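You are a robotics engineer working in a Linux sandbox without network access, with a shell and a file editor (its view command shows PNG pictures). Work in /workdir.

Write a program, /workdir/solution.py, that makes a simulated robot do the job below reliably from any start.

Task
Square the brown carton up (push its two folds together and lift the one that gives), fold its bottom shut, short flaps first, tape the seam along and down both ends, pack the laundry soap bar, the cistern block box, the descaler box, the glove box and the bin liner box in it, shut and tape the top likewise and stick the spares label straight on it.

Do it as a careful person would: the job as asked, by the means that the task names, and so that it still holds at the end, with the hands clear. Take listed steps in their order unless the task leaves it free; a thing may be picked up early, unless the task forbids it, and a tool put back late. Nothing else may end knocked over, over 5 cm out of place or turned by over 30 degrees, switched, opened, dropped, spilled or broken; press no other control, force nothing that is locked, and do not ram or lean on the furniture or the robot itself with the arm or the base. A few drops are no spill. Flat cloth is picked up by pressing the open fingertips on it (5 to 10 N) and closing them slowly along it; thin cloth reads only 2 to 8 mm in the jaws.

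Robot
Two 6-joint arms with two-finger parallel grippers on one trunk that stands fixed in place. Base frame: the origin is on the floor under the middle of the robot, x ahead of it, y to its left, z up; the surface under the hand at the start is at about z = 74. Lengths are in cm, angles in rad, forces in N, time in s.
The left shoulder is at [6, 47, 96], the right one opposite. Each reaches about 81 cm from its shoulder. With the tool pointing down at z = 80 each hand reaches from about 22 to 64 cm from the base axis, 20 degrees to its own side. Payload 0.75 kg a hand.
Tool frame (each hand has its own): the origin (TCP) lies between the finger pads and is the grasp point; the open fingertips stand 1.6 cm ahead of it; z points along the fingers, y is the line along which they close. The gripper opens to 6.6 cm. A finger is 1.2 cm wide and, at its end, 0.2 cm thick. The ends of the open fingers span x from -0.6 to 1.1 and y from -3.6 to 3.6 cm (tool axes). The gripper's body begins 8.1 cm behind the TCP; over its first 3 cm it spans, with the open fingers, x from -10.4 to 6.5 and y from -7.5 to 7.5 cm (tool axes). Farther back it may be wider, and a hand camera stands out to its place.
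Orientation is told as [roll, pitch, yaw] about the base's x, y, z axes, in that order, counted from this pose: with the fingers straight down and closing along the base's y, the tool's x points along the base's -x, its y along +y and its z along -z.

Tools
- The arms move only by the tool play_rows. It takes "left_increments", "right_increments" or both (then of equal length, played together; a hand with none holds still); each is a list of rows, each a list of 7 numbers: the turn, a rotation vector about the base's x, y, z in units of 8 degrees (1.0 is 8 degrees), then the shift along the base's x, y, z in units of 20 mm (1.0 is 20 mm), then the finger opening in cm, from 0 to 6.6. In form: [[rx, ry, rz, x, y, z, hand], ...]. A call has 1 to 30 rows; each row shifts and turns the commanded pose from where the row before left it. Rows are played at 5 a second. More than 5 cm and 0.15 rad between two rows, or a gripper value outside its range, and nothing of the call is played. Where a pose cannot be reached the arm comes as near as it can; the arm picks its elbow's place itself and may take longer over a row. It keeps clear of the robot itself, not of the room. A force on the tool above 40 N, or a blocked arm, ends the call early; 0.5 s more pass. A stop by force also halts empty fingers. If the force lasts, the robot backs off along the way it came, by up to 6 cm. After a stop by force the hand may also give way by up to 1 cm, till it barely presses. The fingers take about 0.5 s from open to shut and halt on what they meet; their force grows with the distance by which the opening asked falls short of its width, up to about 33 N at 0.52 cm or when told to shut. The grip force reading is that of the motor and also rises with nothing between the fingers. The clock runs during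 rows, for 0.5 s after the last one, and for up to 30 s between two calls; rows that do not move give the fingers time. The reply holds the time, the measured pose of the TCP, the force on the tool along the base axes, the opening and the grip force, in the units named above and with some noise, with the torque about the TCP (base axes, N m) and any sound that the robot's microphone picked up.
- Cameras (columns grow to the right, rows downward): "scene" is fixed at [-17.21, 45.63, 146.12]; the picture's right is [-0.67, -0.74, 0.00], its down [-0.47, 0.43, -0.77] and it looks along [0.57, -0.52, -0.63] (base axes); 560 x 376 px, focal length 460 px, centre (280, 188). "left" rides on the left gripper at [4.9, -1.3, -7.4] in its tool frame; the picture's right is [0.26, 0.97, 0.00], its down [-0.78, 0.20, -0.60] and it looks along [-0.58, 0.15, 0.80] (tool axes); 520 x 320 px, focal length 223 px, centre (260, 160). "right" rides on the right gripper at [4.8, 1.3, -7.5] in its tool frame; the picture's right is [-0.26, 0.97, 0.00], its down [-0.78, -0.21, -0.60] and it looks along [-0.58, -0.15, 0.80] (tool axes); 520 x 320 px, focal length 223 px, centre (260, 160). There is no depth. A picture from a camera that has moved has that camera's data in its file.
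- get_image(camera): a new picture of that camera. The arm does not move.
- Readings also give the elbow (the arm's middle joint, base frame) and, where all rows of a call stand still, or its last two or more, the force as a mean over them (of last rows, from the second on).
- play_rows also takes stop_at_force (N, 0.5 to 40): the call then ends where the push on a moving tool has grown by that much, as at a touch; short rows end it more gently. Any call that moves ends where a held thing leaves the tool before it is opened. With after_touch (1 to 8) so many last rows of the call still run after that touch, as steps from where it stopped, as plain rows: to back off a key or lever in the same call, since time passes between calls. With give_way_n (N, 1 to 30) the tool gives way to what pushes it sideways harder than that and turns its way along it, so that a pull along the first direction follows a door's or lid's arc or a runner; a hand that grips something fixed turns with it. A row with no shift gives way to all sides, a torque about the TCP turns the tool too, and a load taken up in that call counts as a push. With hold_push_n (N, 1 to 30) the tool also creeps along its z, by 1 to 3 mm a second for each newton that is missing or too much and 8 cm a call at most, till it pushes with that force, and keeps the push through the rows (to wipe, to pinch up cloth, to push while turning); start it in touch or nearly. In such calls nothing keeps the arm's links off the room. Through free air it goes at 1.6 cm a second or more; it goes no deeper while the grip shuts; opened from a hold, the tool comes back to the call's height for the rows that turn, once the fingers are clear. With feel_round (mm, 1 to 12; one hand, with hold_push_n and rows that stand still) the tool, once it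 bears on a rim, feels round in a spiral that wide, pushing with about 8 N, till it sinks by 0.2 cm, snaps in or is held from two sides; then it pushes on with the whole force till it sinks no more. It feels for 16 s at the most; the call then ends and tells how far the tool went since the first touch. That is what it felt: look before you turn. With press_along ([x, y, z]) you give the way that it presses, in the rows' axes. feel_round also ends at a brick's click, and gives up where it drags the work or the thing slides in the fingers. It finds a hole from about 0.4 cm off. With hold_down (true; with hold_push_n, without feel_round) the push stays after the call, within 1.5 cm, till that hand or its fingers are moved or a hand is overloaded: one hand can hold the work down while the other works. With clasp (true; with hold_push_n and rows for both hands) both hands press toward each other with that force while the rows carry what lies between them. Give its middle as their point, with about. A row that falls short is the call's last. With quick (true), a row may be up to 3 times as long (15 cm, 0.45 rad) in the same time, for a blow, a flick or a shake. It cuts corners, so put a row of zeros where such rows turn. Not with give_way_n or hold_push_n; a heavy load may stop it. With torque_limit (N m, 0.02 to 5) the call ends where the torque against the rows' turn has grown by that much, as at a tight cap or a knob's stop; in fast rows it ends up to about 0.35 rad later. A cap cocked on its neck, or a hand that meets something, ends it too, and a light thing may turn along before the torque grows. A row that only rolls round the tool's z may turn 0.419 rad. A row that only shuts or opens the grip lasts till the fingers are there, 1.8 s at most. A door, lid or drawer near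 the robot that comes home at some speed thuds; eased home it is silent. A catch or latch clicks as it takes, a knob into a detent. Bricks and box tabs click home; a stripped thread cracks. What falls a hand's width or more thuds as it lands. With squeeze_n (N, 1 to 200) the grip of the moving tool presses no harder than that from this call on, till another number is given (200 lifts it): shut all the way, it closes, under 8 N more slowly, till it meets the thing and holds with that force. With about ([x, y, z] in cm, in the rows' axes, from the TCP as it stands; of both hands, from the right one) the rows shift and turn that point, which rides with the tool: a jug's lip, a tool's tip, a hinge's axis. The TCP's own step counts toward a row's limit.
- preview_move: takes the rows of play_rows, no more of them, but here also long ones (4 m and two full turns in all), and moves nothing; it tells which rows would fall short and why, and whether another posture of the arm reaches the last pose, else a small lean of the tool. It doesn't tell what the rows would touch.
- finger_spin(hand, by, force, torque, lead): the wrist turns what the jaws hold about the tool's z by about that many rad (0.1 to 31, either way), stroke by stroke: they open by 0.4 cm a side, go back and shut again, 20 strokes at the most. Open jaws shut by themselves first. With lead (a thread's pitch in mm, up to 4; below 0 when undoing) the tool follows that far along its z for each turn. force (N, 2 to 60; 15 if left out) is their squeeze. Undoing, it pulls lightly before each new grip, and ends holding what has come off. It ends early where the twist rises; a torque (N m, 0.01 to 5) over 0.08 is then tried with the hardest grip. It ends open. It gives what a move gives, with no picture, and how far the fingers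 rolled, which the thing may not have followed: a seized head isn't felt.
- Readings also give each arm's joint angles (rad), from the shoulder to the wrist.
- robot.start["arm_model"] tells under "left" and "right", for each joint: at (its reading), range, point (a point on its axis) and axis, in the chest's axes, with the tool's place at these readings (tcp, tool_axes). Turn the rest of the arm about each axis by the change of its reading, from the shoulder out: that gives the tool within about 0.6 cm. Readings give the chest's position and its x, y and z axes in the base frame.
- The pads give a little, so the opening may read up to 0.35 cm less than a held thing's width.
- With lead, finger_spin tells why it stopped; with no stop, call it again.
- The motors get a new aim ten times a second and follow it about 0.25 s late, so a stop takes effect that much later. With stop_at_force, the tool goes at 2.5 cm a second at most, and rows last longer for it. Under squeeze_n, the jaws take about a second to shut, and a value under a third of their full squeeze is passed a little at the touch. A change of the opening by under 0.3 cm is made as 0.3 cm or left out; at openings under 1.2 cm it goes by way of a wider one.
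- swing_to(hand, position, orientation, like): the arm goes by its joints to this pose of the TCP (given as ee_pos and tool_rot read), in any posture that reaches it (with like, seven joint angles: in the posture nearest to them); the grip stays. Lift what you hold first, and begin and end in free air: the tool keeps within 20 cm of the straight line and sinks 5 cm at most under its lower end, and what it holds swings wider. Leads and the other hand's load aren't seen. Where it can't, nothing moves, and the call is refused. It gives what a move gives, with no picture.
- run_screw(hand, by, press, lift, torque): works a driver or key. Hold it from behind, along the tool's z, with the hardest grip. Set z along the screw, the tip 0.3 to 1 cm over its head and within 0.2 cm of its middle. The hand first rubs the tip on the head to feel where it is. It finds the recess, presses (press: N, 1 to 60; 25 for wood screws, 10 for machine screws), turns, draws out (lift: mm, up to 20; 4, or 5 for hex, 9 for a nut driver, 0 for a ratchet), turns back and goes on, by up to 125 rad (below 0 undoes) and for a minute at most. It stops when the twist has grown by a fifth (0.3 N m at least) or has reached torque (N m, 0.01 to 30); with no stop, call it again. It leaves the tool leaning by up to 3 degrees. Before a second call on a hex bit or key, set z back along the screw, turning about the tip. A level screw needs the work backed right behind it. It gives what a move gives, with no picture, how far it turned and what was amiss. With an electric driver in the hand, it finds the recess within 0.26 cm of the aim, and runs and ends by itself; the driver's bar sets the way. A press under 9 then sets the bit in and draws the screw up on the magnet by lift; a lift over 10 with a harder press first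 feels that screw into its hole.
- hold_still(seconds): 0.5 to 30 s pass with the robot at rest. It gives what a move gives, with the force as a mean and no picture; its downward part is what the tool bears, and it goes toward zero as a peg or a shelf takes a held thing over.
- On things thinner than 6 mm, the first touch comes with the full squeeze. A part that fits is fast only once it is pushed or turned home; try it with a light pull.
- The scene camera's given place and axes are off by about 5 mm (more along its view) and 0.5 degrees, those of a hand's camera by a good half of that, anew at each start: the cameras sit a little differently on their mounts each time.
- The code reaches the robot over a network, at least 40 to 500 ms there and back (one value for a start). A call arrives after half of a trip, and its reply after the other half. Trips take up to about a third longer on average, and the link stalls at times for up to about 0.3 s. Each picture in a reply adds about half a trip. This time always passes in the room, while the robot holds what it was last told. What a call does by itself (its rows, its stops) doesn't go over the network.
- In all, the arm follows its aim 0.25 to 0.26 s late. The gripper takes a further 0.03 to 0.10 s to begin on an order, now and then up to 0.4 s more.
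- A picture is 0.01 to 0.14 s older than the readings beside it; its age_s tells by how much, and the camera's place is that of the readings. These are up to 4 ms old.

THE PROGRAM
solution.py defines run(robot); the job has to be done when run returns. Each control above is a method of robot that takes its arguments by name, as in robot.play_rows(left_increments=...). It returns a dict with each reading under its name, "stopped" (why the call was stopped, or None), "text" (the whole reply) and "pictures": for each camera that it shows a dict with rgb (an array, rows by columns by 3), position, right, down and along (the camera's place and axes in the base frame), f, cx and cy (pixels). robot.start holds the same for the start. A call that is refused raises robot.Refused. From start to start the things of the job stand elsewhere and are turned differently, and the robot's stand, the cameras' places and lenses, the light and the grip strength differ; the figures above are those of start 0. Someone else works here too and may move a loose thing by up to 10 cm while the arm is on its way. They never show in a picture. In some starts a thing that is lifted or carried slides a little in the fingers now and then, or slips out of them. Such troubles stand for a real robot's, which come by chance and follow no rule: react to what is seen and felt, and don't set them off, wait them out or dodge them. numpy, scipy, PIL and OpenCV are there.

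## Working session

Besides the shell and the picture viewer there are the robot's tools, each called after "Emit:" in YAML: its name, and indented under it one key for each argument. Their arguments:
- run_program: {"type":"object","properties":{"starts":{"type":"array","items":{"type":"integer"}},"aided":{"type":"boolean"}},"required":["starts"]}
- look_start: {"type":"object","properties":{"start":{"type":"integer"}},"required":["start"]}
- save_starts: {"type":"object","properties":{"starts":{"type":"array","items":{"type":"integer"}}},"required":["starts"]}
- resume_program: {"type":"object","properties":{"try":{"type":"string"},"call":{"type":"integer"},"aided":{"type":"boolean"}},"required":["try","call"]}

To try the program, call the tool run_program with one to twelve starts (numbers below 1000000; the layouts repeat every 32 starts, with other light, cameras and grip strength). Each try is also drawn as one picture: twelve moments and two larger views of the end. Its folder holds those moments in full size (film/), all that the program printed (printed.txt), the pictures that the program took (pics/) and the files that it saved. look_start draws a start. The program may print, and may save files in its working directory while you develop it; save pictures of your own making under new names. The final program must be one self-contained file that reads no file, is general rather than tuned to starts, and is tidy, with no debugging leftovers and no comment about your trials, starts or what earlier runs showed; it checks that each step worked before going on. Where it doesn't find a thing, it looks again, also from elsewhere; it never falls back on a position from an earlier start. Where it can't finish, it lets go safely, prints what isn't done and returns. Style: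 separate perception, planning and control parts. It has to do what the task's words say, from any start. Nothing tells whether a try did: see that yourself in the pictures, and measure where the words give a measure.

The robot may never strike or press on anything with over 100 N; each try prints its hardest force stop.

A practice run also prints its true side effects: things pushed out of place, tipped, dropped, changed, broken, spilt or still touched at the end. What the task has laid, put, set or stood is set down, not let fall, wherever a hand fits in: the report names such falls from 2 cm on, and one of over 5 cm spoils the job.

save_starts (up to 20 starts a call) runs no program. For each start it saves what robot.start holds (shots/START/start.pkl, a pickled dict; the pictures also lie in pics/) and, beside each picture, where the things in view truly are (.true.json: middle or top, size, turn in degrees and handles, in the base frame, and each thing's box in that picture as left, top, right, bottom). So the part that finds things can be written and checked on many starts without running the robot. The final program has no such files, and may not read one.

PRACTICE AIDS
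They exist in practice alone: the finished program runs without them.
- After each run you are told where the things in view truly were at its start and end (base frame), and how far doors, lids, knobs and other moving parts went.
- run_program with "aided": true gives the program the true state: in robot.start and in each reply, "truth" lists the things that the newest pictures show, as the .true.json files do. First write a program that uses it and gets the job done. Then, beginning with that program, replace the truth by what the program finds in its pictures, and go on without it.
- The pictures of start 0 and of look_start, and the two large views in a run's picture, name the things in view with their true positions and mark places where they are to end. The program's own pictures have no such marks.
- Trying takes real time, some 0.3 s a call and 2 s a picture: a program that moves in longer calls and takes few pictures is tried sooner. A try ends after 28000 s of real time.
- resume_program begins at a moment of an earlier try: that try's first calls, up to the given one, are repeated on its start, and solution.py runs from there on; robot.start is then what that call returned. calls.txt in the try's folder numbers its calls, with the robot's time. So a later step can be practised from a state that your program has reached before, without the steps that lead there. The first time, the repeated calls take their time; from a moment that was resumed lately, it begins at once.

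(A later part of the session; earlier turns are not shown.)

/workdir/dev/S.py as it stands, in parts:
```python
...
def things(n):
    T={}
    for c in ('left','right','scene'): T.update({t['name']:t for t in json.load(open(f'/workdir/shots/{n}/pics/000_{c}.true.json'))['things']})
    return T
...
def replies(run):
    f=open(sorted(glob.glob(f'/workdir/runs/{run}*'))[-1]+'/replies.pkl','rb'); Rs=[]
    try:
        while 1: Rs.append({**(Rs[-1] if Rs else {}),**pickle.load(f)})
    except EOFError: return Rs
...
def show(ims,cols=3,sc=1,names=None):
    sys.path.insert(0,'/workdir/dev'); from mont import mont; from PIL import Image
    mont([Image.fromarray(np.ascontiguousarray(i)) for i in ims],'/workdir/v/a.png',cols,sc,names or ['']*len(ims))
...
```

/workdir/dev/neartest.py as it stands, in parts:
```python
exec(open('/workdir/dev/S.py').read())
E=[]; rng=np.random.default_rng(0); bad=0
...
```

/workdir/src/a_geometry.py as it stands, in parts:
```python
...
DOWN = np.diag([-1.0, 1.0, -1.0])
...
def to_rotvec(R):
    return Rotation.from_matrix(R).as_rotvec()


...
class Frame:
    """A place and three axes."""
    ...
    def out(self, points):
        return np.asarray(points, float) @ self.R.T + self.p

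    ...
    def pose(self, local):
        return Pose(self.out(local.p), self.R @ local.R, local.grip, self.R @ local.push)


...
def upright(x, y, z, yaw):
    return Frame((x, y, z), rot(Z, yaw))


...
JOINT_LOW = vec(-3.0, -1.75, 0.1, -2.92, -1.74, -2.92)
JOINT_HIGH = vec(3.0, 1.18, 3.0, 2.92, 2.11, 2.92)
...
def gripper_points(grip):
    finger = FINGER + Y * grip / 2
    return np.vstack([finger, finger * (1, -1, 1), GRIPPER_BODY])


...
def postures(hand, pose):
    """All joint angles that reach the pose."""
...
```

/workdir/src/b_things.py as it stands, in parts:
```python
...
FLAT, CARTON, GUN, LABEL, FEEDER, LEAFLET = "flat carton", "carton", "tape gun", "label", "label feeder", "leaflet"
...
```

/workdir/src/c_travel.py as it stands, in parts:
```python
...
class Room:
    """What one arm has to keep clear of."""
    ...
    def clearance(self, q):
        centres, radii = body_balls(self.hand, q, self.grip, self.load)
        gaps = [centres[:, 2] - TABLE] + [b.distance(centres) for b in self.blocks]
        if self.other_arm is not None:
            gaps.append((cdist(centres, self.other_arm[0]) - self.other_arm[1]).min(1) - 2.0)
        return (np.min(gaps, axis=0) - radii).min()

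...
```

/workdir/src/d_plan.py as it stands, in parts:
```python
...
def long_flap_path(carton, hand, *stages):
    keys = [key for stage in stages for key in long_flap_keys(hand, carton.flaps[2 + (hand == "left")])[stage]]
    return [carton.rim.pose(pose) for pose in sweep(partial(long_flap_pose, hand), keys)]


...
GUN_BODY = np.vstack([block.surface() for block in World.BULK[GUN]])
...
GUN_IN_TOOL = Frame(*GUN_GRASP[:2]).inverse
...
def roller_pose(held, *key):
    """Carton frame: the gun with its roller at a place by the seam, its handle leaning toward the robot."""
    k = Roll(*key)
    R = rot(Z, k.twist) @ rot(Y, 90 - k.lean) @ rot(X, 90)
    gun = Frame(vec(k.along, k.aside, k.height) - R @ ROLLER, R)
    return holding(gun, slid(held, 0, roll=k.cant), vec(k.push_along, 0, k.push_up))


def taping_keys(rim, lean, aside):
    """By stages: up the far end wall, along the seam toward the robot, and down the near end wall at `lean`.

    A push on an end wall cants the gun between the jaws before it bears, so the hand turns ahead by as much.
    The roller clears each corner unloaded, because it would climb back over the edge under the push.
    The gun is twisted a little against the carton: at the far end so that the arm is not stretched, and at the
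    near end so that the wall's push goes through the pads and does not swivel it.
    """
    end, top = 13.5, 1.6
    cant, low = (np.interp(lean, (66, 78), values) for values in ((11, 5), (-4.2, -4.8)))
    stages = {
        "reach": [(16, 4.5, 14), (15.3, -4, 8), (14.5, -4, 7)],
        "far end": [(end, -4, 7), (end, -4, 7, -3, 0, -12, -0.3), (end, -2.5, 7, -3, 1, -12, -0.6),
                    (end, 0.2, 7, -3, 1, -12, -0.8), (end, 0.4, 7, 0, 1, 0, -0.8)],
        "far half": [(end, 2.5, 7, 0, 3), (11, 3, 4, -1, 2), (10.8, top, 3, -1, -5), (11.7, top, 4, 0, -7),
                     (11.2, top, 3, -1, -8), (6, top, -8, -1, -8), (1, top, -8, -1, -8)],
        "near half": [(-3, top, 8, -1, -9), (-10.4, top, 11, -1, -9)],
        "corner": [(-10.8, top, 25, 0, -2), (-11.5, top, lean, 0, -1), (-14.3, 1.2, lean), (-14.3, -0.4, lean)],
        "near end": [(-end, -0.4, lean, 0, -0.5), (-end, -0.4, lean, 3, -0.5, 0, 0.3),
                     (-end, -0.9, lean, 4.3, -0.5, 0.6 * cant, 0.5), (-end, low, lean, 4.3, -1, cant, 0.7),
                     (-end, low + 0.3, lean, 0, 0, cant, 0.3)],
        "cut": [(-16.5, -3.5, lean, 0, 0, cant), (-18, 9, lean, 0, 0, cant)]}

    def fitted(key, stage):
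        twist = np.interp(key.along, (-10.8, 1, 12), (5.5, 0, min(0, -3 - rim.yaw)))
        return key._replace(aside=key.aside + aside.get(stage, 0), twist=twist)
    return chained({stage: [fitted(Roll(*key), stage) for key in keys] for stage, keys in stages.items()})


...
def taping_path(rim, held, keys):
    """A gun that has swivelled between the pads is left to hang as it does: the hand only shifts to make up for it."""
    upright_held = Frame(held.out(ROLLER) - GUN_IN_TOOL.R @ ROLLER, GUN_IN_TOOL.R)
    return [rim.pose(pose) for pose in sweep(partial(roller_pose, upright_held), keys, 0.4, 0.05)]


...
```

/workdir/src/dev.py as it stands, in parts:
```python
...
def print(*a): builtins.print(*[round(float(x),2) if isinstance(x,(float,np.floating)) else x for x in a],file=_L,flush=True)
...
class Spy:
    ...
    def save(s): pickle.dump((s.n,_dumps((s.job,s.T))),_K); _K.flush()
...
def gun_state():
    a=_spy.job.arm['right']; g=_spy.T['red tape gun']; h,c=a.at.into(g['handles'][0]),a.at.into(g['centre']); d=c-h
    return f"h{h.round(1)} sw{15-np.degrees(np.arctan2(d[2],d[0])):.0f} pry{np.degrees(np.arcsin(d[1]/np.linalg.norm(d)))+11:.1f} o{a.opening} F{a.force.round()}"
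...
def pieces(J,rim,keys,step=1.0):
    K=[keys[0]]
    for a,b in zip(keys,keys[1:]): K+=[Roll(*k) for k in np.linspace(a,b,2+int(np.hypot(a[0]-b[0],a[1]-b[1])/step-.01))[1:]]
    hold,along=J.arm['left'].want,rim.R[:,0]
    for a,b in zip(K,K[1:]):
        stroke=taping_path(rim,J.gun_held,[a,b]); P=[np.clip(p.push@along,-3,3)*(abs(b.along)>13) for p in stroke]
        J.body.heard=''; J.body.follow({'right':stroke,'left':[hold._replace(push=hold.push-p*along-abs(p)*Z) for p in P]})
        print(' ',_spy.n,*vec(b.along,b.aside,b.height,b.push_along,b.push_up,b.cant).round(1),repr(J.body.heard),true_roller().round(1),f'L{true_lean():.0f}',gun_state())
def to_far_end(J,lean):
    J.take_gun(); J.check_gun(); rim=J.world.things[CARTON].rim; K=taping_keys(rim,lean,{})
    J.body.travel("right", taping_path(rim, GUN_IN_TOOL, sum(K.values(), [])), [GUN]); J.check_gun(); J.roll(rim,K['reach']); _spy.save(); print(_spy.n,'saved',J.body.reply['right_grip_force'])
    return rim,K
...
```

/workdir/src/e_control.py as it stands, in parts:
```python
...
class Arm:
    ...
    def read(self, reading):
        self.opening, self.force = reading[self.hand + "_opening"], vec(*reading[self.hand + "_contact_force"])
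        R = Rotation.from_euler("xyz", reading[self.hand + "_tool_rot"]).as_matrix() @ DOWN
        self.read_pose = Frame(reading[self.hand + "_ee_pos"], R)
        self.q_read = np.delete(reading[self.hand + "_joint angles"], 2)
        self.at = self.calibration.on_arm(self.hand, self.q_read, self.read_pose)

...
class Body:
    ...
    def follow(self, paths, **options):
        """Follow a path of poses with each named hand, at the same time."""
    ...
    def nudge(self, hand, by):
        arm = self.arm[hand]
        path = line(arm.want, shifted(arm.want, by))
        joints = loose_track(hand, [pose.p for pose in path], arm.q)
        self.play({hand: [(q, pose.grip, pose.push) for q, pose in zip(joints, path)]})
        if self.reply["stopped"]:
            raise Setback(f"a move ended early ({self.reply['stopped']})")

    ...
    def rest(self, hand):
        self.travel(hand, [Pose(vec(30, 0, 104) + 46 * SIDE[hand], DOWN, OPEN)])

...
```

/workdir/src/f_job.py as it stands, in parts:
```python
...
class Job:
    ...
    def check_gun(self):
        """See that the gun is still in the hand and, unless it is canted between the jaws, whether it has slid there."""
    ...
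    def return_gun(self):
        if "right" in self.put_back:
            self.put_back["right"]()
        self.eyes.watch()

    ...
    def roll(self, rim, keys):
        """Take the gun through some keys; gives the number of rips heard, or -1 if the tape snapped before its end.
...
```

```bash
cd /workdir && sed -n 1,150p src/c_travel.py; grep -n "^def carton_places" -A16 src/*.py; grep -n "^def inverse\|^def forward\|^LIMITS\|^def margin\|^def " src/a_geometry.py
```

```text
# ======================================================================
# Planning: free moves
# ======================================================================

LINK_RADIUS = 4.5


def pedestal(hand):
    return Block(shoulder(hand) - 6 * Z, np.eye(3), (16, 16, 20))


def body_balls(hand, q, grip, load=None):
    """Centres and radii of balls that cover an arm, its gripper and its load."""
    p, R, points, _ = forward(hand, q)
    local = gripper_points(grip) if load is None else np.vstack([gripper_points(grip), load])
    links = np.vstack([np.linspace(points[0], points[2], 7)[4:], np.linspace(points[2], points[3], 8)[1:]])
    return np.vstack([local @ R.T + p, links]), np.r_[np.zeros(len(local)), np.full(len(links), LINK_RADIUS)]


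class Room:
    """What one arm has to keep clear of."""

    def __init__(self, hand, blocks, other_arm, grip, load):
        self.hand, self.grip, self.load = hand, grip, load
        self.blocks = [pedestal(hand), *blocks]
        self.other_arm = other_arm

    def clearance(self, q):
        centres, radii = body_balls(self.hand, q, self.grip, self.load)
        gaps = [centres[:, 2] - TABLE] + [b.distance(centres) for b in self.blocks]
        if self.other_arm is not None:
            gaps.append((cdist(centres, self.other_arm[0]) - self.other_arm[1]).min(1) - 2.0)
        return (np.min(gaps, axis=0) - radii).min()

    def is_free(self, a, b, margin):
        """Whether the straight way in joint space keeps the margin, or what its ends have of it."""
        n = int(np.abs((b - a) * (60, 60, 45, 25, 25, 20)).sum() / 4) + 2
        first, last = (min(margin, self.clearance(q) - 0.3) for q in (a, b))
        order = sorted(range(1, n), key=lambda k: (k % 4, abs(k - n / 2)))
        return all(self.clearance(a + (b - a) * k / n) >= min(margin, first + 0.2 * (k - 1), last + 0.2 * (n - 1 - k))
                   for k in order)

    def route(self, start, goal, margin=2.5):
        """Joint-space waypoints from start to goal, or None."""
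        if self.is_free(start, goal, margin):
            return [start, goal]
        stops = []
        for q in (start, goal):
            p, R = forward(self.hand, q)[:2]
            inward = unit((shoulder(self.hand) - p) * (1, 1, 0))
            for by in (6 * Z, -7 * R[:, 2], 10 * Z + 6 * inward, 18 * Z + 12 * inward, 8 * Z + 15 * SIDE[self.hand]):
                stops += postures(self.hand, Pose(p + by, R, 0))
        rng = np.random.default_rng(0)
        for spread in np.linspace(0.15, 0.7, 60):
            q = start + (goal - start) * rng.uniform() + rng.normal(0, spread, 6) - vec(0, 0.3, 0, 0, 0, 0)
            stops.append(np.clip(q, JOINT_LOW + 0.25, JOINT_HIGH - 0.1))
        nodes = [start, goal] + [q for q in stops if abs(q[4]) > 0.3 and self.clearance(q) > margin + 0.5]
        cost = cdist(*[np.array(nodes) * (2, 2, 1.5, 0.7, 1, 0.5)] * 2) + 0.3
        checked = {(0, 1)}
        cost[0, 1] = np.inf
        for _ in range(300):
            before = csgraph.dijkstra(cost, indices=0, return_predecessors=True)[1]
            if before[1] < 0:
                return None
            chain = [1]
            while chain[0] != 0:
                chain.insert(0, before[chain[0]])
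            for a, b in zip(chain, chain[1:]):
                if (a, b) not in checked and not self.is_free(nodes[a], nodes[b], margin):
                    cost[a, b] = np.inf
                    break
                checked.add((a, b))
            else:
                return [nodes[k] for k in chain]
        return None


def joint_steps(hand, a, b):
    """An eased run of joint angles from a (left out) to b, each step fit for a row."""
    n = 2
    while True:
        run = [a + (b - a) * (1 - np.cos(np.pi * k / n)) / 2 for k in range(n + 1)]
        poses = [forward(hand, q)[:2] for q in run]
        if np.abs(np.diff(run, axis=0)).max() < 0.2 and all(
                np.linalg.norm(u[0] - v[0]) < 3.2 and np.trace(u[1] @ v[1].T) > 1 + 2 * np.cos(0.12)
                for u, v in zip(poses, poses[1:])):
            return run[1:]
        n += 1 + n // 6


def straight_stretch(run):
    """Where the wrist first comes nearly straight in a run of joint angles, and where it is past that."""
    bends = np.abs(np.array(run)[:, 4])
    first = next(iter(np.flatnonzero(bends < 0.22)), len(run))
    past = next((k for k in range(first, len(run)) if bends[k] > 0.22), len(run) - 1)
    return (first, past) if bends.min() < 0.12 or first < past < len(run) - 1 else (len(run), len(run))


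class Way:
    """Paths of the hands and the points that their load passes: how freely the arms follow them, and what is in the way."""

    def __init__(self, paths, load=(), ignore=()):
        self.freedom, self.ignore = min(ease(hand, path) for hand, path in paths), ignore
        hands = np.array([gripper_points(pose.grip) @ pose.R.T + pose.p for _, path in paths for pose in path])
        wrists = [pedestal(hand).distance([pose.p - HAND_LENGTH * pose.R[:, 2] for pose in path]) for hand, path in paths]
        self.headroom = 0.3 + min(hands[:, 2 * len(FINGER):, 2].min() - TABLE, np.concatenate(wrists).min() - LINK_RADIUS)
        self.points = np.vstack([*hands, *load])

    def gap(self, blocks):
        return min(block.distance(self.points).min() for block in blocks)

    def blocked_by(self, world):
        return [name for name in ITEMS if name in world.things and name not in self.ignore and self.gap(world.bulk(name)) < 1]

    def cost(self, world):
        if self.freedom < 0.03:
            return np.inf
        room = min(self.headroom, self.gap(world.obstacles([*ITEMS, *self.ignore])))
        return 0.5 * len(self.blocked_by(world)) + 10 * max(0, 0.15 - self.freedom) + 4 * max(0, 1.3 - room) ** 2


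def carried(block, path):
    """The points that a block passes when it rides with the tool from a path's first pose on."""
    held = Frame(*path[0][:2]).into(block.surface())
    return [Frame(*pose[:2]).out(held) for pose in path]


def easiest(world, options, way_of):
    """The option whose way costs least, that way and its cost. Options come in the order of preference."""
    best = None
    for option in options:
        way = way_of(option)
        cost = way.cost(world)
        if best is None or cost < best[2] - 0.05:
            best = option, way, cost
        if cost < 0.05:
            break
    return best
src/d_site.py:57:def carton_places(world):
src/d_site.py-58-    """Where the carton is worked on: in the reach of both hands and to the right of the label feeder.
src/d_site.py-59-
src/d_site.py-60-    Where it would overhang the table, it stands farther out and nearer to the arm that has to stretch most.
src/d_site.py-61-    """
src/d_site.py-62-    feeder = np.vstack([block.surface() for name in (FEEDER, LABEL) for block in world.bulk(name)])
src/d_site.py-63-    out = np.clip((world.near_edge - 25) / 4.5, 0, 1)
src/d_site.py-64-    wanted = {"bottom": vec(35, -6.5, 1) + out * vec(3.5, -3, -3), "packing": vec(33.3, -6.5, -3) + out * vec(3.2, 2, 0),
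src/d_site.py-65-              "top": vec(39.8, -6.5, -3) + out * vec(0.7, -1.5, 0)}
src/d_site.py-66-    return {name: upright(x, (feeder[feeder[:, 0] < x + 14, 1] - 11.5).min(initial=y), TABLE, yaw)
src/d_site.py-67-            for name, (x, y, yaw) in wanted.items()}
src/d_site.py-68-
src/d_site.py-69-
src/d_site.py-70-def work_way(*places):
src/d_site.py-71-    """The room that the carton takes at its places, and the hands when they tip it over."""
src/d_site.py-72-    first = places[0]
src/d_site.py-73-    keys = sum(tipping_keys(upturned(first).rim, upright(41, first.p[1], TABLE, first.yaw)).values(), [])
43:def vec(*values):
47:def unit(v):
51:def sind(a):
55:def cosd(a):
59:def heading(v):
63:def wrap(angle, period=360.0):
67:def from_rotvec(w):
71:def to_rotvec(R):
75:def rot(axis, angle):
79:def tool_axes(z, x):
86:def shifted(pose, by, grip=None):
90:def line(a, b, step=1.5, turn=0.08):
99:def descent(pose, height):
103:def advance(pose, distance=8):
109:def sweep(pose_at, keys, step=1.0, turn=0.08):
120:def sweep_both(pose_at, keys, step=1.0, turn=0.08):
130:def gauss_newton(residuals, values, step=1e-3):
172:def alike(a, b, distance, angle):
177:def regripped(path, held, seen):
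183:def upright(x, y, z, yaw):
204:def span(low, high):
232:def gripper_points(grip):
237:def shoulder(hand):
241:def forward(hand, q):
256:def postures(hand, pose):
275:def track(hand, path, q):
287:def loose_track(hand, points, q):
299:def entries(hand, path):
304:def ease(hand, path):
```

```bash
cd /workdir && export OMP_NUM_THREADS=1 && sed -n 10,42p src/a_geometry.py; sed -n 225,310p src/a_geometry.py; cat > /tmp/a.py <<'E'
exec(open('/workdir/dev/S.py').read())
run='168_start147'
R=replies(run); q0=np.delete(R[702]['right_joint angles'],2); print(q0,JOINT_LOW,JOINT_HIGH)
for (x,y,yaw) in ((39.8,-6.5,-3),(38.5,-6.5,-3),(40.5,-8,-3),(39.8,-10,-3),(39.8,-6.5,1),(39.8,-6.5,-6),(42,-8,-3)):
  rim=upright(x,y,74+10.9,yaw); print(x,y,yaw)
  for lean in (66,69,72,75,78):
    K=taping_keys(rim,66,{}); ks=[k._replace(lean=lean) for k in K['near end']]
    P=taping_path(rim,GUN_IN_TOOL,ks); Q=[min(postures('right',p),key=lambda q:np.abs(q-q0).max(),default=None) for p in P]
    if any(q is None for q in Q): print('  ',lean,'none',sum(q is None for q in Q),len(Q)); continue
    Q=np.array(Q); G=np.vstack([Frame(*p[:2]).out(GUN_IN_TOOL.out(GUN_BODY)) for p in P]); H=np.vstack([Frame(*p[:2]).out(gripper_points(2)) for p in P])
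    print('  ',lean,np.minimum(Q-JOINT_LOW,JOINT_HIGH-Q).min(0),np.abs(Q-q0).max().round(2),G.min(0),H.min(0),min(Room('right',[],None,2,None).clearance(q) for q in Q).round(1))
E
python3 /tmp/a.py
```

```text
from itertools import product

import cv2
import numpy as np
from scipy import ndimage, optimize, sparse
from scipy.sparse import csgraph
from scipy.spatial import KDTree
from scipy.spatial.distance import cdist
from scipy.spatial.transform import Rotation

# ======================================================================
# Geometry
# ======================================================================

X, Y, Z = np.eye(3)
DOWN = np.diag([-1.0, 1.0, -1.0])
HANDS = ("left", "right")
SIDE = {"left": Y, "right": -Y}
OTHER = {"left": "right", "right": "left"}
OPEN = 6.6
TIP = 1.6

Pose = namedtuple("Pose", "p R grip push", defaults=[np.zeros(3)])


class Failure(Exception):
    """A step of the job could not be done."""


class Setback(Failure):
    """A step did not work, but may if it is tried again."""


    ((4.5, -2.5, -8.8), (6.5, 2.5, -6.6)),
    ((-11.5, -2.3, -14.2), (-6.5, 2.3, -10.1)),
    ((-3.5, -3.5, -22.4), (3.5, 3.5, -9.9)))])
FINGER = np.array([(s * w, y, TIP - d) for s in (-1, 1) for d, w, t in (
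    (0, 0.5, 0.2), (1.5, 1.0, 0.9), (3, 1.5, 1.6), (5, 2.1, 2.5), (7, 2.5, 2.5)) for y in (0, t)])


def gripper_points(grip):
    finger = FINGER + Y * grip / 2
    return np.vstack([finger, finger * (1, -1, 1), GRIPPER_BODY])


def shoulder(hand):
    return vec(6, 0, 96) + 47 * SIDE[hand]


def forward(hand, q):
    """TCP, tool axes, and each joint's point and axis."""
    sign = -SIDE[hand][1]
    waist = from_rotvec(Z * sign * q[0])
    fore = waist @ from_rotvec(Y * (q[1] + q[2] - np.pi / 2))
    rolled = fore @ from_rotvec(X * sign * q[3])
    R = rolled @ from_rotvec(Y * q[4]) @ from_rotvec(X * sign * q[5]) @ FLANGE
    base = shoulder(hand)
    elbow = base + waist @ from_rotvec(Y * (q[1] + ELBOW_OFFSET)) @ Z * UPPER_ARM
    wrist = elbow + fore[:, 0] * FOREARM
    points = np.array([base, base, elbow, wrist, wrist, wrist])
    axes = np.array([sign * Z, waist[:, 1], waist[:, 1], sign * fore[:, 0], rolled[:, 1], sign * R[:, 2]])
    return wrist + HAND_LENGTH * R[:, 2], R, points, axes


def postures(hand, pose):
    """All joint angles that reach the pose."""
    sign = -SIDE[hand][1]
    w = pose.p - HAND_LENGTH * pose.R[:, 2] - shoulder(hand)
    dist = np.linalg.norm(w)
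    if not 12 < dist < REACH:
        return []
    waist, rise = np.arctan2(w[1], w[0]), np.arcsin(w[2] / dist)
    at_shoulder = np.arccos((UPPER_ARM ** 2 + dist ** 2 - FOREARM ** 2) / (2 * UPPER_ARM * dist))
    pitch = np.arccos((FOREARM ** 2 + dist ** 2 - UPPER_ARM ** 2) / (2 * FOREARM * dist)) - rise
    lift = np.pi / 2 - rise - at_shoulder - ELBOW_OFFSET
    W = (from_rotvec(Z * waist) @ from_rotvec(Y * pitch)).T @ pose.R @ FLANGE.T
    found = [vec(sign * waist, lift, pitch + np.pi / 2 - lift,
                 sign * np.arctan2(f * W[1, 0], -f * W[2, 0]),
                 f * np.arccos(np.clip(W[0, 0], -1, 1)),
                 sign * np.arctan2(f * W[0, 1], f * W[0, 2])) for f in (1, -1)]
    return [q for q in found if (q > JOINT_LOW).all() and (q < JOINT_HIGH).all()]


def track(hand, path, q):
    """Joint angles along a path that begins near q; None if the arm cannot follow it."""
    joints = []
    for pose in path:
        near = [n for n in postures(hand, pose) if np.abs(n - q).max() < 0.7]
        if not near:
            return None
        q = near[0]
        joints.append(q)
    return joints


def loose_track(hand, points, q):
    """Joint angles that take the TCP through some points. The tool turns where the wrist would else come straight or to an end."""
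    joints = []
    for p in points:
        near = [n for n in postures(hand, Pose(p, forward(hand, q)[1], 0))
                if np.abs(n - q).max() < 0.3 and abs(n[4]) > min(0.25, abs(q[4]))]
        stiff = gauss_newton(lambda arm: forward(hand, np.r_[arm, q[3:]])[0] - p, q[:3])
        q = near[0] if near else np.r_[np.clip(stiff, q[:3] - 0.15, q[:3] + 0.15), q[3:]]
        joints.append(q)
    return joints


def entries(hand, path):
    """The postures at the path's first pose from which all of it can be followed."""
    return [q for q in postures(hand, path[0]) if track(hand, path, q)]


def ease(hand, path):
    """How far (rad) the best way of following a path stays from the joints' ends and from a straight wrist."""
    runs = [np.array(run) for q in postures(hand, path[0]) if (run := track(hand, path, q))]
    return max((min((run - JOINT_LOW).min(), (JOINT_HIGH - run).min(), np.abs(run[:, 4]).min()) for run in runs),
               default=-1.0)
[ 1.55  0.1   2.71  0.14 -1.16 -1.28] [-3.   -1.75  0.1  -2.92 -1.74 -2.92] [3.   1.18 3.   2.92 2.11 2.92]
39.8 -6.5 -3
   66 [1.46 0.84 0.39 2.73 0.5  1.53] 0.23 [-0.56 -9.33 82.09] [ -3.46 -28.63  83.96] 6.9
   69 [1.43 0.79 0.39 2.7  0.44 1.48] 0.28 [-1.26 -9.34 82.22] [ -4.16 -28.65  83.11] 6.9
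   72 [1.4  0.74 0.39 2.67 0.39 1.43] 0.33 [-1.88 -9.35 82.34] [ -4.78 -28.66  82.25] 7.0
   75 [1.38 0.69 0.39 2.65 0.33 1.39] 0.38 [-2.43 -9.37 82.46] [ -5.31 -28.67  81.39] 7.2
   78 [1.36 0.64 0.4  2.63 0.27 1.35] 0.44 [-2.9  -9.38 82.58] [ -5.76 -28.68  80.53] 6.5
38.5 -6.5 -3
   66 [1.4  0.84 0.39 2.66 0.5  1.52] 0.23 [-1.86 -9.33 82.09] [ -4.76 -28.63  83.96] 6.9
   69 [1.37 0.79 0.39 2.63 0.44 1.47] 0.28 [-2.56 -9.34 82.22] [ -5.46 -28.65  83.11] 6.9
   72 [1.34 0.74 0.39 2.61 0.38 1.43] 0.33 [-3.18 -9.35 82.34] [ -6.08 -28.66  82.25] 7.0
   75 [1.32 0.69 0.39 2.59 0.33 1.38] 0.38 [-3.73 -9.37 82.46] [ -6.61 -28.67  81.39] 7.2
   78 [1.3  0.64 0.4  2.57 0.28 1.34] 0.44 [-4.2  -9.38 82.58] [ -7.06 -28.68  80.53] 6.5
40.5 -8 -3
   66 [1.49 0.86 0.34 2.77 0.46 1.54] 0.22 [  0.14 -10.83  82.09] [ -2.76 -30.13  83.96] 5.8
   69 [1.46 0.81 0.34 2.74 0.4  1.49] 0.27 [ -0.56 -10.84  82.22] [ -3.46 -30.15  83.11] 5.8
   72 [1.44 0.75 0.34 2.71 0.34 1.45] 0.32 [ -1.18 -10.85  82.34] [ -4.08 -30.16  82.25] 5.9
   75 [1.41 0.7  0.34 2.68 0.28 1.4 ] 0.38 [ -1.73 -10.87  82.46] [ -4.61 -30.17  81.39] 6.0
   78 [1.39 0.64 0.34 2.66 0.23 1.36] 0.43 [ -2.2  -10.88  82.58] [ -5.06 -30.18  80.53] 6.3
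39.8 -10 -3
   66 [1.46 0.87 0.27 2.74 0.41 1.55] 0.2 [ -0.56 -12.83  82.09] [ -3.46 -32.13  83.96] 4.2
   69 [1.43 0.82 0.27 2.71 0.35 1.5 ] 0.26 [ -1.26 -12.84  82.22] [ -4.16 -32.15  83.11] 4.3
   72 [1.4  0.76 0.27 2.67 0.28 1.45] 0.32 [ -1.88 -12.85  82.34] [ -4.78 -32.16  82.25] 4.3
   75 [1.37 0.7  0.27 2.65 0.22 1.41] 0.38 [ -2.43 -12.87  82.46] [ -5.31 -32.17  81.39] 4.5
   78 [1.34 0.64 0.28 2.62 0.16 1.38] 0.44 [ -2.9  -12.88  82.58] [ -5.76 -32.18  80.53] 4.8
39.8 -6.5 1
   66 [1.53 0.86 0.32 2.9  0.45 1.57] 0.21 [ -0.52 -11.28  82.09] [ -2.6  -30.76  83.96] 5.3
   69 [1.5  0.81 0.31 2.86 0.39 1.51] 0.27 [ -1.21 -11.32  82.22] [ -3.3  -30.81  83.11] 5.2
   72 [1.47 0.76 0.31 2.82 0.32 1.46] 0.32 [ -1.83 -11.35  82.34] [ -3.92 -30.84  82.25] 5.2
   75 [1.45 0.7  0.31 2.79 0.26 1.41] 0.38 [ -2.38 -11.38  82.46] [ -4.45 -30.88  81.39] 5.4
   78 [1.42 0.64 0.31 2.77 0.2  1.36] 0.43 [ -2.85 -11.41  82.58] [ -4.9  -30.9   80.53] 5.6
39.8 -6.5 -6
   66 [1.42 0.82 0.45 2.62 0.53 1.5 ] 0.25 [-0.49 -8.01 82.09] [ -3.96 -26.99  83.96] 8.3
   69 [1.39 0.78 0.45 2.59 0.48 1.45] 0.3 [-1.18 -8.01 82.22] [ -4.66 -26.99  83.11] 8.3
   72 [1.36 0.73 0.45 2.57 0.43 1.41] 0.35 [-1.81 -8.01 82.34] [ -5.28 -26.98  82.25] 8.3
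   75 [1.34 0.68 0.46 2.55 0.38 1.36] 0.39 [-2.36 -8.01 82.46] [ -5.82 -26.97  81.39] 7.4
   78 [1.32 0.63 0.46 2.54 0.33 1.32] 0.44 [-2.83 -8.   82.58] [ -6.27 -26.97  80.53] 6.5
42 -8 -3
   66 [1.57 0.86 0.35 2.86 0.47 1.56] 0.22 [  1.64 -10.83  82.09] [ -1.26 -30.13  83.96] 5.8
   69 [1.54 0.8  0.34 2.82 0.41 1.5 ] 0.27 [  0.94 -10.84  82.22] [ -1.96 -30.15  83.11] 5.8
   72 [1.51 0.75 0.34 2.79 0.35 1.45] 0.32 [  0.32 -10.85  82.34] [ -2.58 -30.16  82.25] 5.8
   75 [1.49 0.7  0.34 2.76 0.29 1.4 ] 0.38 [ -0.23 -10.87  82.46] [ -3.11 -30.17  81.39] 6.0
   78 [1.46 0.64 0.35 2.74 0.23 1.36] 0.43 [ -0.7  -10.88  82.58] [ -3.56 -30.18  80.53] 6.3
```

```bash
cd /workdir && export OMP_NUM_THREADS=1 && ls runs/158_start101/pics | grep png; cat > /tmp/a.py <<'E'
exec(open('/workdir/dev/S.py').read())
from PIL import Image
P=sorted(glob.glob('/workdir/runs/158_start101/pics/*.png'))[-3:]
show([np.array(Image.open(p).convert('RGB').resize((560,376))) for p in P[:2]]+[np.array(Image.open(sorted(glob.glob('/workdir/runs/158_start101/film/*.png'))[-1]).convert('RGB').resize((560,376)))],2,1.3)
E
python3 /tmp/a.py
```

```text
692_right.png
693_scene.png
702_right.png
703_scene.png
704_left.png
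```

View /workdir/v/a.png

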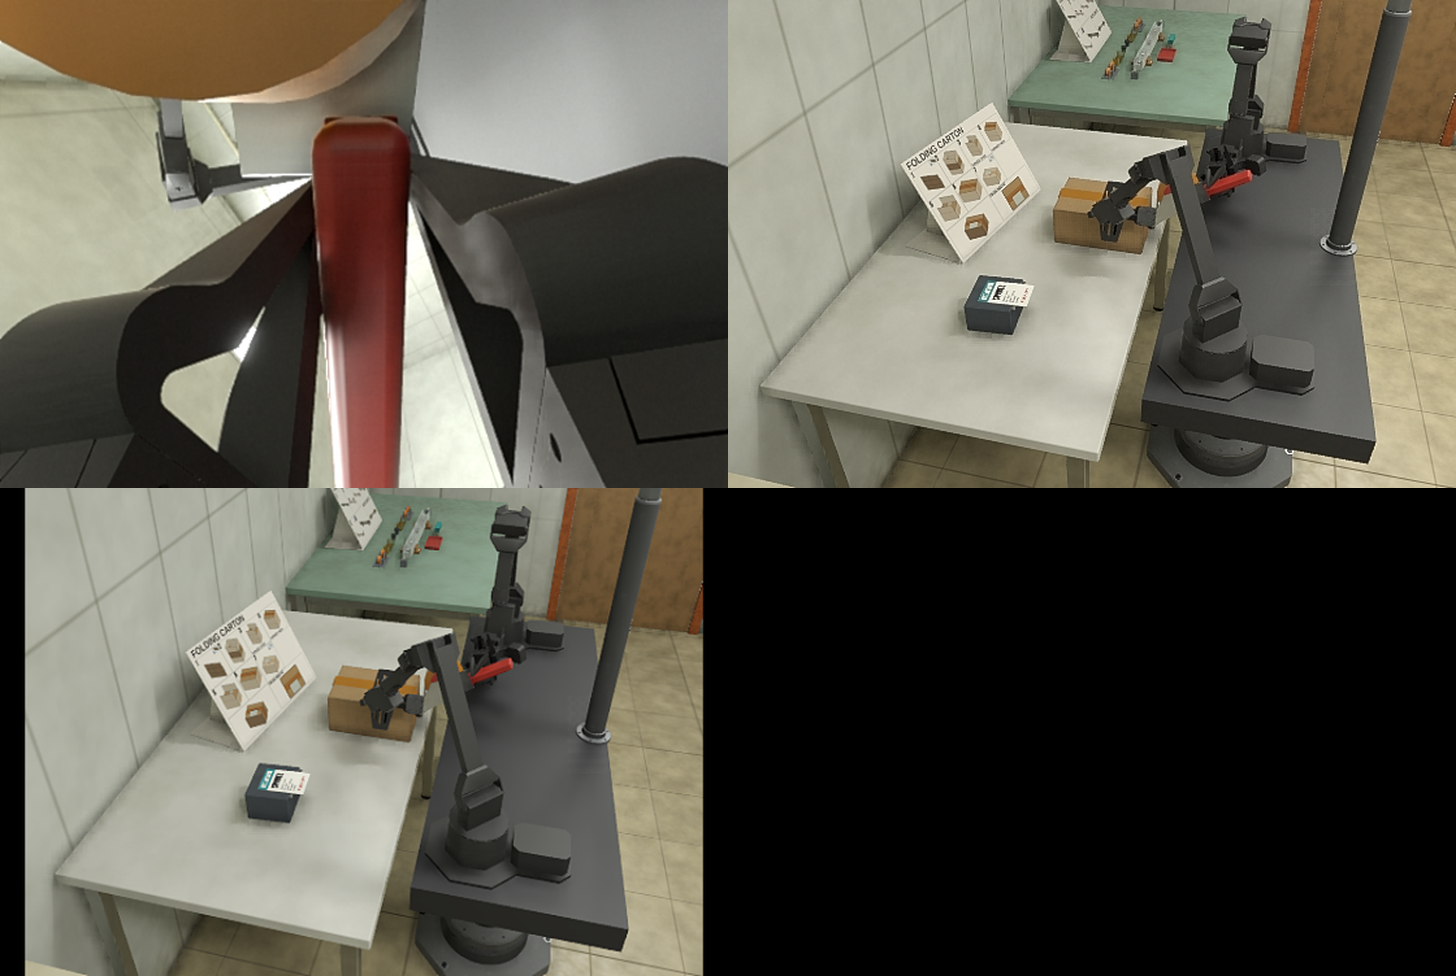

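```bash
cd /workdir && export OMP_NUM_THREADS=1 && grep -n -i "platform" src/[a-f]*.py; cat > /tmp/a.py <<'E'
exec(open('/workdir/dev/S.py').read())
rim=upright(39.8,-6.5,74+10.9,-3)
for lean,cant,h in ((66,11,-4.2),(78,0,-0.4),(78,3,-0.9),(76,4,-0.9),(74,5,-0.9),(74,7,-2.2),(72,8,-2.7),(70,9,-3.4),(68,10,-4.0),(70,9,-4.2)):
    p=rim.pose(roller_pose(GUN_IN_TOOL,-13.5,h,lean,0,0,cant,0,5.5)); G=gripper_points(2); H=Frame(*p[:2]).out(G); i=H[:,2].argmin(); print(lean,cant,h,p.p,H[i],G[i])
E
python3 /tmp/a.py
dev/b 168_start147 663 <<'E'
def run(robot):
    J=job(robot); lean=66
    aside=long_flap_path(J.world.things[CARTON], "left", "aside")
    rim,K=to_far_end(J,lean)
    J.roll(rim,K['far end']); J.check_gun(); J.roll(rim,K['far half']); J.body.follow({'left':aside}); J.roll(rim,K['near half']); _spy.save(); print(_spy.n,'saved',rim.p)
    K=taping_keys(rim,78,{})
    J.roll(rim,K['corner']); J.check_gun(); _spy.save(); print(_spy.n,'saved',gun_state())
    a=J.arm['right']; r=J.body.reply
    R0=Rotation.from_euler('xyz',r['right_tool_rot']).as_matrix()@DOWN
    for lean,cant,h in ((66,11,-4.2),(70,9,-4.2),(72,9,-4.2),(74,8,-4.2),(78,5,-4.2),(78,5,-5.5),(78,5,-7)):
        p=rim.pose(roller_pose(GUN_IN_TOOL,-13.5,h,lean,0,0,cant,0,5.5))
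        row=[*(np.degrees(to_rotvec(p.R@a.at.R.T))/8),*((p.p-a.at.p)/2),0]
        print(lean,cant,h,robot.preview_move(right_increments=[[float(x) for x in row]])['text'][:300])
E
```

```text
src/b_things.py:8:PLATFORM = span((-30, -65, 76.8), (17.7, 65, 83))
src/b_things.py:331:        return [PLATFORM] + [block for name in self.things if name not in ignore for block in self.bulk(name)]
src/d_plan.py:129:    """From the tube lying on its bed to the tube on end at the goal. The hand points down a little, to clear the platform."""
66 11 -4.2 [11.3  -5.95 91.  ] [ 10.54 -14.14  83.96] [ 2.5  7.5 -7.4]
78 0 -0.4 [ 9.49 -6.03 91.45] [  8.76 -13.86  84.01] [ 2.5  7.5 -7.4]
78 3 -0.9 [ 9.49 -6.03 90.95] [  9.16 -13.95  83.57] [ 2.5  7.5 -7.4]
76 4 -0.9 [ 9.74 -6.02 91.53] [  9.29 -13.97  84.2 ] [ 2.5  7.5 -7.4]
74 5 -0.9 [10.02 -6.   92.11] [  9.44 -14.    84.82] [ 2.5  7.5 -7.4]
74 7 -2.2 [10.02 -6.   90.81] [  9.71 -14.05  83.57] [ 2.5  7.5 -7.4]
72 8 -2.7 [10.31 -5.99 90.87] [  9.88 -14.08  83.68] [ 2.5  7.5 -7.4]
70 9 -3.4 [10.62 -5.98 90.72] [ 10.08 -14.1   83.58] [ 2.5  7.5 -7.4]
68 10 -4.0 [10.95 -5.96 90.67] [ 10.3  -14.12  83.57] [ 2.5  7.5 -7.4]
70 9 -4.2 [10.62 -5.98 89.92] [ 10.08 -14.1   82.78] [ 2.5  7.5 -7.4]
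```

Emit:
resume_program:
  try: "168_start147"
  call: 663
  aided: true

```text
start 147: the simulator could not run this start; take another
```

```bash
cd /workdir && dev/l 320
```

```text
/workdir/runs/169_start147tail: cannot open '/workdir/runs/169_start147/calls.txt' for reading: No such file or directory
```

```bash
cd /workdir && export OMP_NUM_THREADS=1 && dev/b 161_start114 594 <<'E'
def run(robot):
    J=job(robot); lean=66
    aside=long_flap_path(J.world.things[CARTON], "left", "aside")
    rim,K=to_far_end(J,lean)
    J.roll(rim,K['far end']); J.check_gun(); J.roll(rim,K['far half']); J.body.follow({'left':aside}); J.roll(rim,K['near half']); _spy.save(); print(_spy.n,'saved',rim.p)
    K=taping_keys(rim,75,{})
    J.roll(rim,K['corner']); J.check_gun(); _spy.save(); print(_spy.n,'saved',gun_state())
    a=J.arm['right']; N=K['near end']; pieces(J,rim,N[:3],9); last=N[2]
    for h,lean in ((-.9,74),(-2,71.5),(-3.1,69),(-4.2,66)):
        k=N[3]._replace(height=h,lean=lean,cant=38*(a.opening-2.18)+1,push_up=-.8); pieces(J,rim,[last,k],9); last=k
    k=last._replace(height=-3.9,push_along=0,push_up=0); pieces(J,rim,[last,k],9)
    J.roll(rim,[k]+[c._replace(lean=66,cant=k.cant) for c in K['cut'][1:]]); J.body.nudge("left", 7 * Z + 3 * Y); J.body.rest('left'); J.return_gun()
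E
```

```text
(no output)
```

Emit:
resume_program:
  try: "161_start114"
  call: 594
  aided: true

```text
start 114: the program ran to its end; ended at 1694 s after 46 calls; force stops 0; side effects: sp carton front top is still touched; sp gun is still touched; picture: runs/170_start114/film.png
truly, at the start (base frame, cm): laundry soap bar middle [44.7, 21.2, 75.7], turned -174.0 degrees; brown carton inside top [41.3, 0.5, 82.8], turned -95.0 degrees; cistern block box middle [35.8, 31.3, 75.5], turned 108.0 degrees; descaler box middle [43.3, 43.6, 75.8], turned 97.0 degrees; glove box middle [35.7, -32.5, 75.9], turned -13.0 degrees; bin liner box middle [50.1, -35.0, 76.0], turned -4.0 degrees; spares label middle [58.8, 33.4, 81.5], turned -118.0 degrees; brown carton back bottom flap middle [34.8, -16.0, 75.2], turned to 0.0 degrees (shut 90.0, open 0.0); brown carton left bottom flap middle [37.1, 4.4, 74.9], turned to 0.0 degrees (shut 90.0, open 0.0); brown carton left wall middle [46.3, 3.5, 74.9], turned to 2.0 degrees (shut 90.0, open 0.0); brown carton front bottom flap middle [36.4, 0.9, 74.2], turned to 0.0 degrees (shut 90.0, open 0.0); brown carton back wall middle [44.4, -16.9, 75.2], turned to 178.0 degrees (shut 90.0, open 0.0); brown carton right wall middle [44.1, -20.4, 74.5], turned to 2.0 degrees (shut 90.0, open 0.0); label feeder middle [61.1, 32.2, 77.7], turned -118.0 degrees; brown carton left top flap middle [55.5, 2.7, 74.9], turned to 0.0 degrees (shut 90.0, open 0.0); brown carton front top flap middle [55.6, -0.8, 74.2], turned to 0.0 degrees (shut 90.0, open 0.0)
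truly, at the end (base frame, cm): laundry soap bar middle [44.9, -13.8, 76.4], turned -3.0 degrees; cistern block box middle [33.6, -13.1, 76.2], turned 0.0 degrees; descaler box middle [46.3, -7.0, 76.5], turned -2.0 degrees; spares label middle [58.8, 33.4, 81.5], turned -118.0 degrees; brown carton left top flap middle [31.8, -7.1, 84.4], turned to 89.9 degrees (shut 90.0, open 0.0); brown carton front top flap middle [39.7, -3.3, 84.8], turned to 89.8 degrees (shut 90.0, open 0.0); red tape gun middle [16.0, -7.1, 90.4], turned -2.0 degrees; brown carton left wall middle [27.5, -7.0, 79.5], turned to 88.6 degrees (shut 90.0, open 0.0); brown carton back top flap middle [39.7, -12.0, 84.8], turned to 90.2 degrees (shut 90.0, open 0.0); brown carton left bottom flap middle [31.8, -7.1, 74.5], turned to 89.7 degrees (shut 90.0, open 0.0); brown carton right top flap middle [47.5, -8.2, 84.4], turned to 89.9 degrees (shut 90.0, open 0.0); brown carton back wall middle [39.4, -16.3, 79.5], turned to 91.4 degrees (shut 90.0, open 0.0); brown carton right wall middle [51.8, -8.3, 79.5], turned to 88.6 degrees (shut 90.0, open 0.0); label feeder middle [61.1, 32.2, 77.7], turned -118.0 degrees
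truly, parts that move: brown carton back bottom flap turns from 90 (shut) to 0 (open) degrees: 0 at the start, -1.2 to 90.3 on the way, 90 at the end; brown carton left bottom flap turns from 90 (shut) to 0 (open) degrees: 0 at the start, 0 to 135.5 on the way, 89.7 at the end; brown carton left wall turns from 90 (shut) to 0 (open) degrees: 2 at the start, 2 to 135 on the way, 88.6 at the end; brown carton front bottom flap turns from 90 (shut) to 0 (open) degrees: 0 at the start, -1.4 to 90.3 on the way, 90 at the end; brown carton back wall turns from 90 (shut) to 0 (open) degrees: 178 at the start, 45 to 178 on the way, 91.4 at the end; brown carton right wall turns from 90 (shut) to 0 (open) degrees: 2 at the start, 2 to 135 on the way, 88.6 at the end; brown carton left top flap turns from 90 (shut) to 0 (open) degrees: 0 at the start, -1.1 to 127.4 on the way, 89.9 at the end; brown carton front top flap turns from 90 (shut) to 0 (open) degrees: 0 at the start, -1.5 to 90.3 on the way, 89.8 at the end
```

```bash
cd /workdir && dev/l 220
```

```text
/workdir/runs/170_start114 640 1693.6 s play_rows
594 take_gun
594 settle_gun
   r 619 14.5 0  [14.2  0.1 -4.2] [13.7  0.  -4.3] 0.3
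619 saved 20.3
   r 620 13.5 2  [13.7 -1.  -0.1] [13.4 -0.1 -0.9] 0.6
   r 624 1 6  [0.5 0.1 1.2] [-0.5  0.3  1.6] 0.5
   r 627 -10.4 5  [-10.7  -0.1   1.3] [-11.1  -0.    1.5] 0.3
627 saved [39.85 -7.57 84.75]
   r 631 -14.3 0  [-14.4   0.3  -0.5] [-14.8  -0.   -0.9] 0.3
633 saved h[-4.9 -0.2 -1.8] sw-2 pry1.7 o2.2 F[-2.  0. -8.]
  634 -13.5 0.0 -0.4 0.0 -0.5 0.0 '' [-14.2   0.4  -1.3] L72 h[-4.9 -0.2 -1.8] sw-2 pry1.7 o2.2 F[-1.  2. -6.]
  635 -13.5 0.3 -0.4 3.0 -0.5 0.0 '' [-13.7   0.3  -1.2] L72 h[-4.9 -0.3 -1.7] sw-0 pry2.4 o2.21 F[-3. -4.  0.]
  636 -13.5 0.5 -0.9 4.3 -0.8 2.1 '' [-13.8   0.   -2.7] L67 h[-4.9 -0.7 -1.6] sw1 pry7.4 o2.32 F[-4. -4. -1.]
  637 -13.5 0.5 -2.0 4.3 -0.8 6.3 '' [-13.9  -0.4  -3.5] L66 h[-4.9 -1.  -1.5] sw2 pry10.3 o2.39 F[-4. -4. -0.]
  638 -13.5 0.5 -3.1 4.3 -0.8 9.0 'rip' [-13.7  -0.4  -4.3] L64 h[-4.8 -1.2 -1.4] sw2 pry12.1 o2.47 F[-4. -4. -0.]
  639 -13.5 0.5 -4.2 4.3 -0.8 12.0 '' [-13.8  -0.2  -5.3] L62 h[-4.7 -1.3 -1.4] sw2 pry14.4 o2.54 F[-6. -4. -0.]
  ! 640 ['stopped in row 3 (left hand): the arm was blocked; the commanded pose is now the measured one']
EXC Setback('a move ended early (stopped in row 3 (left hand): the arm was blocked; the commanded pose is now the measured one)') [('run', 2669), ('pieces', 2647), ('follow', 1762)]
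```

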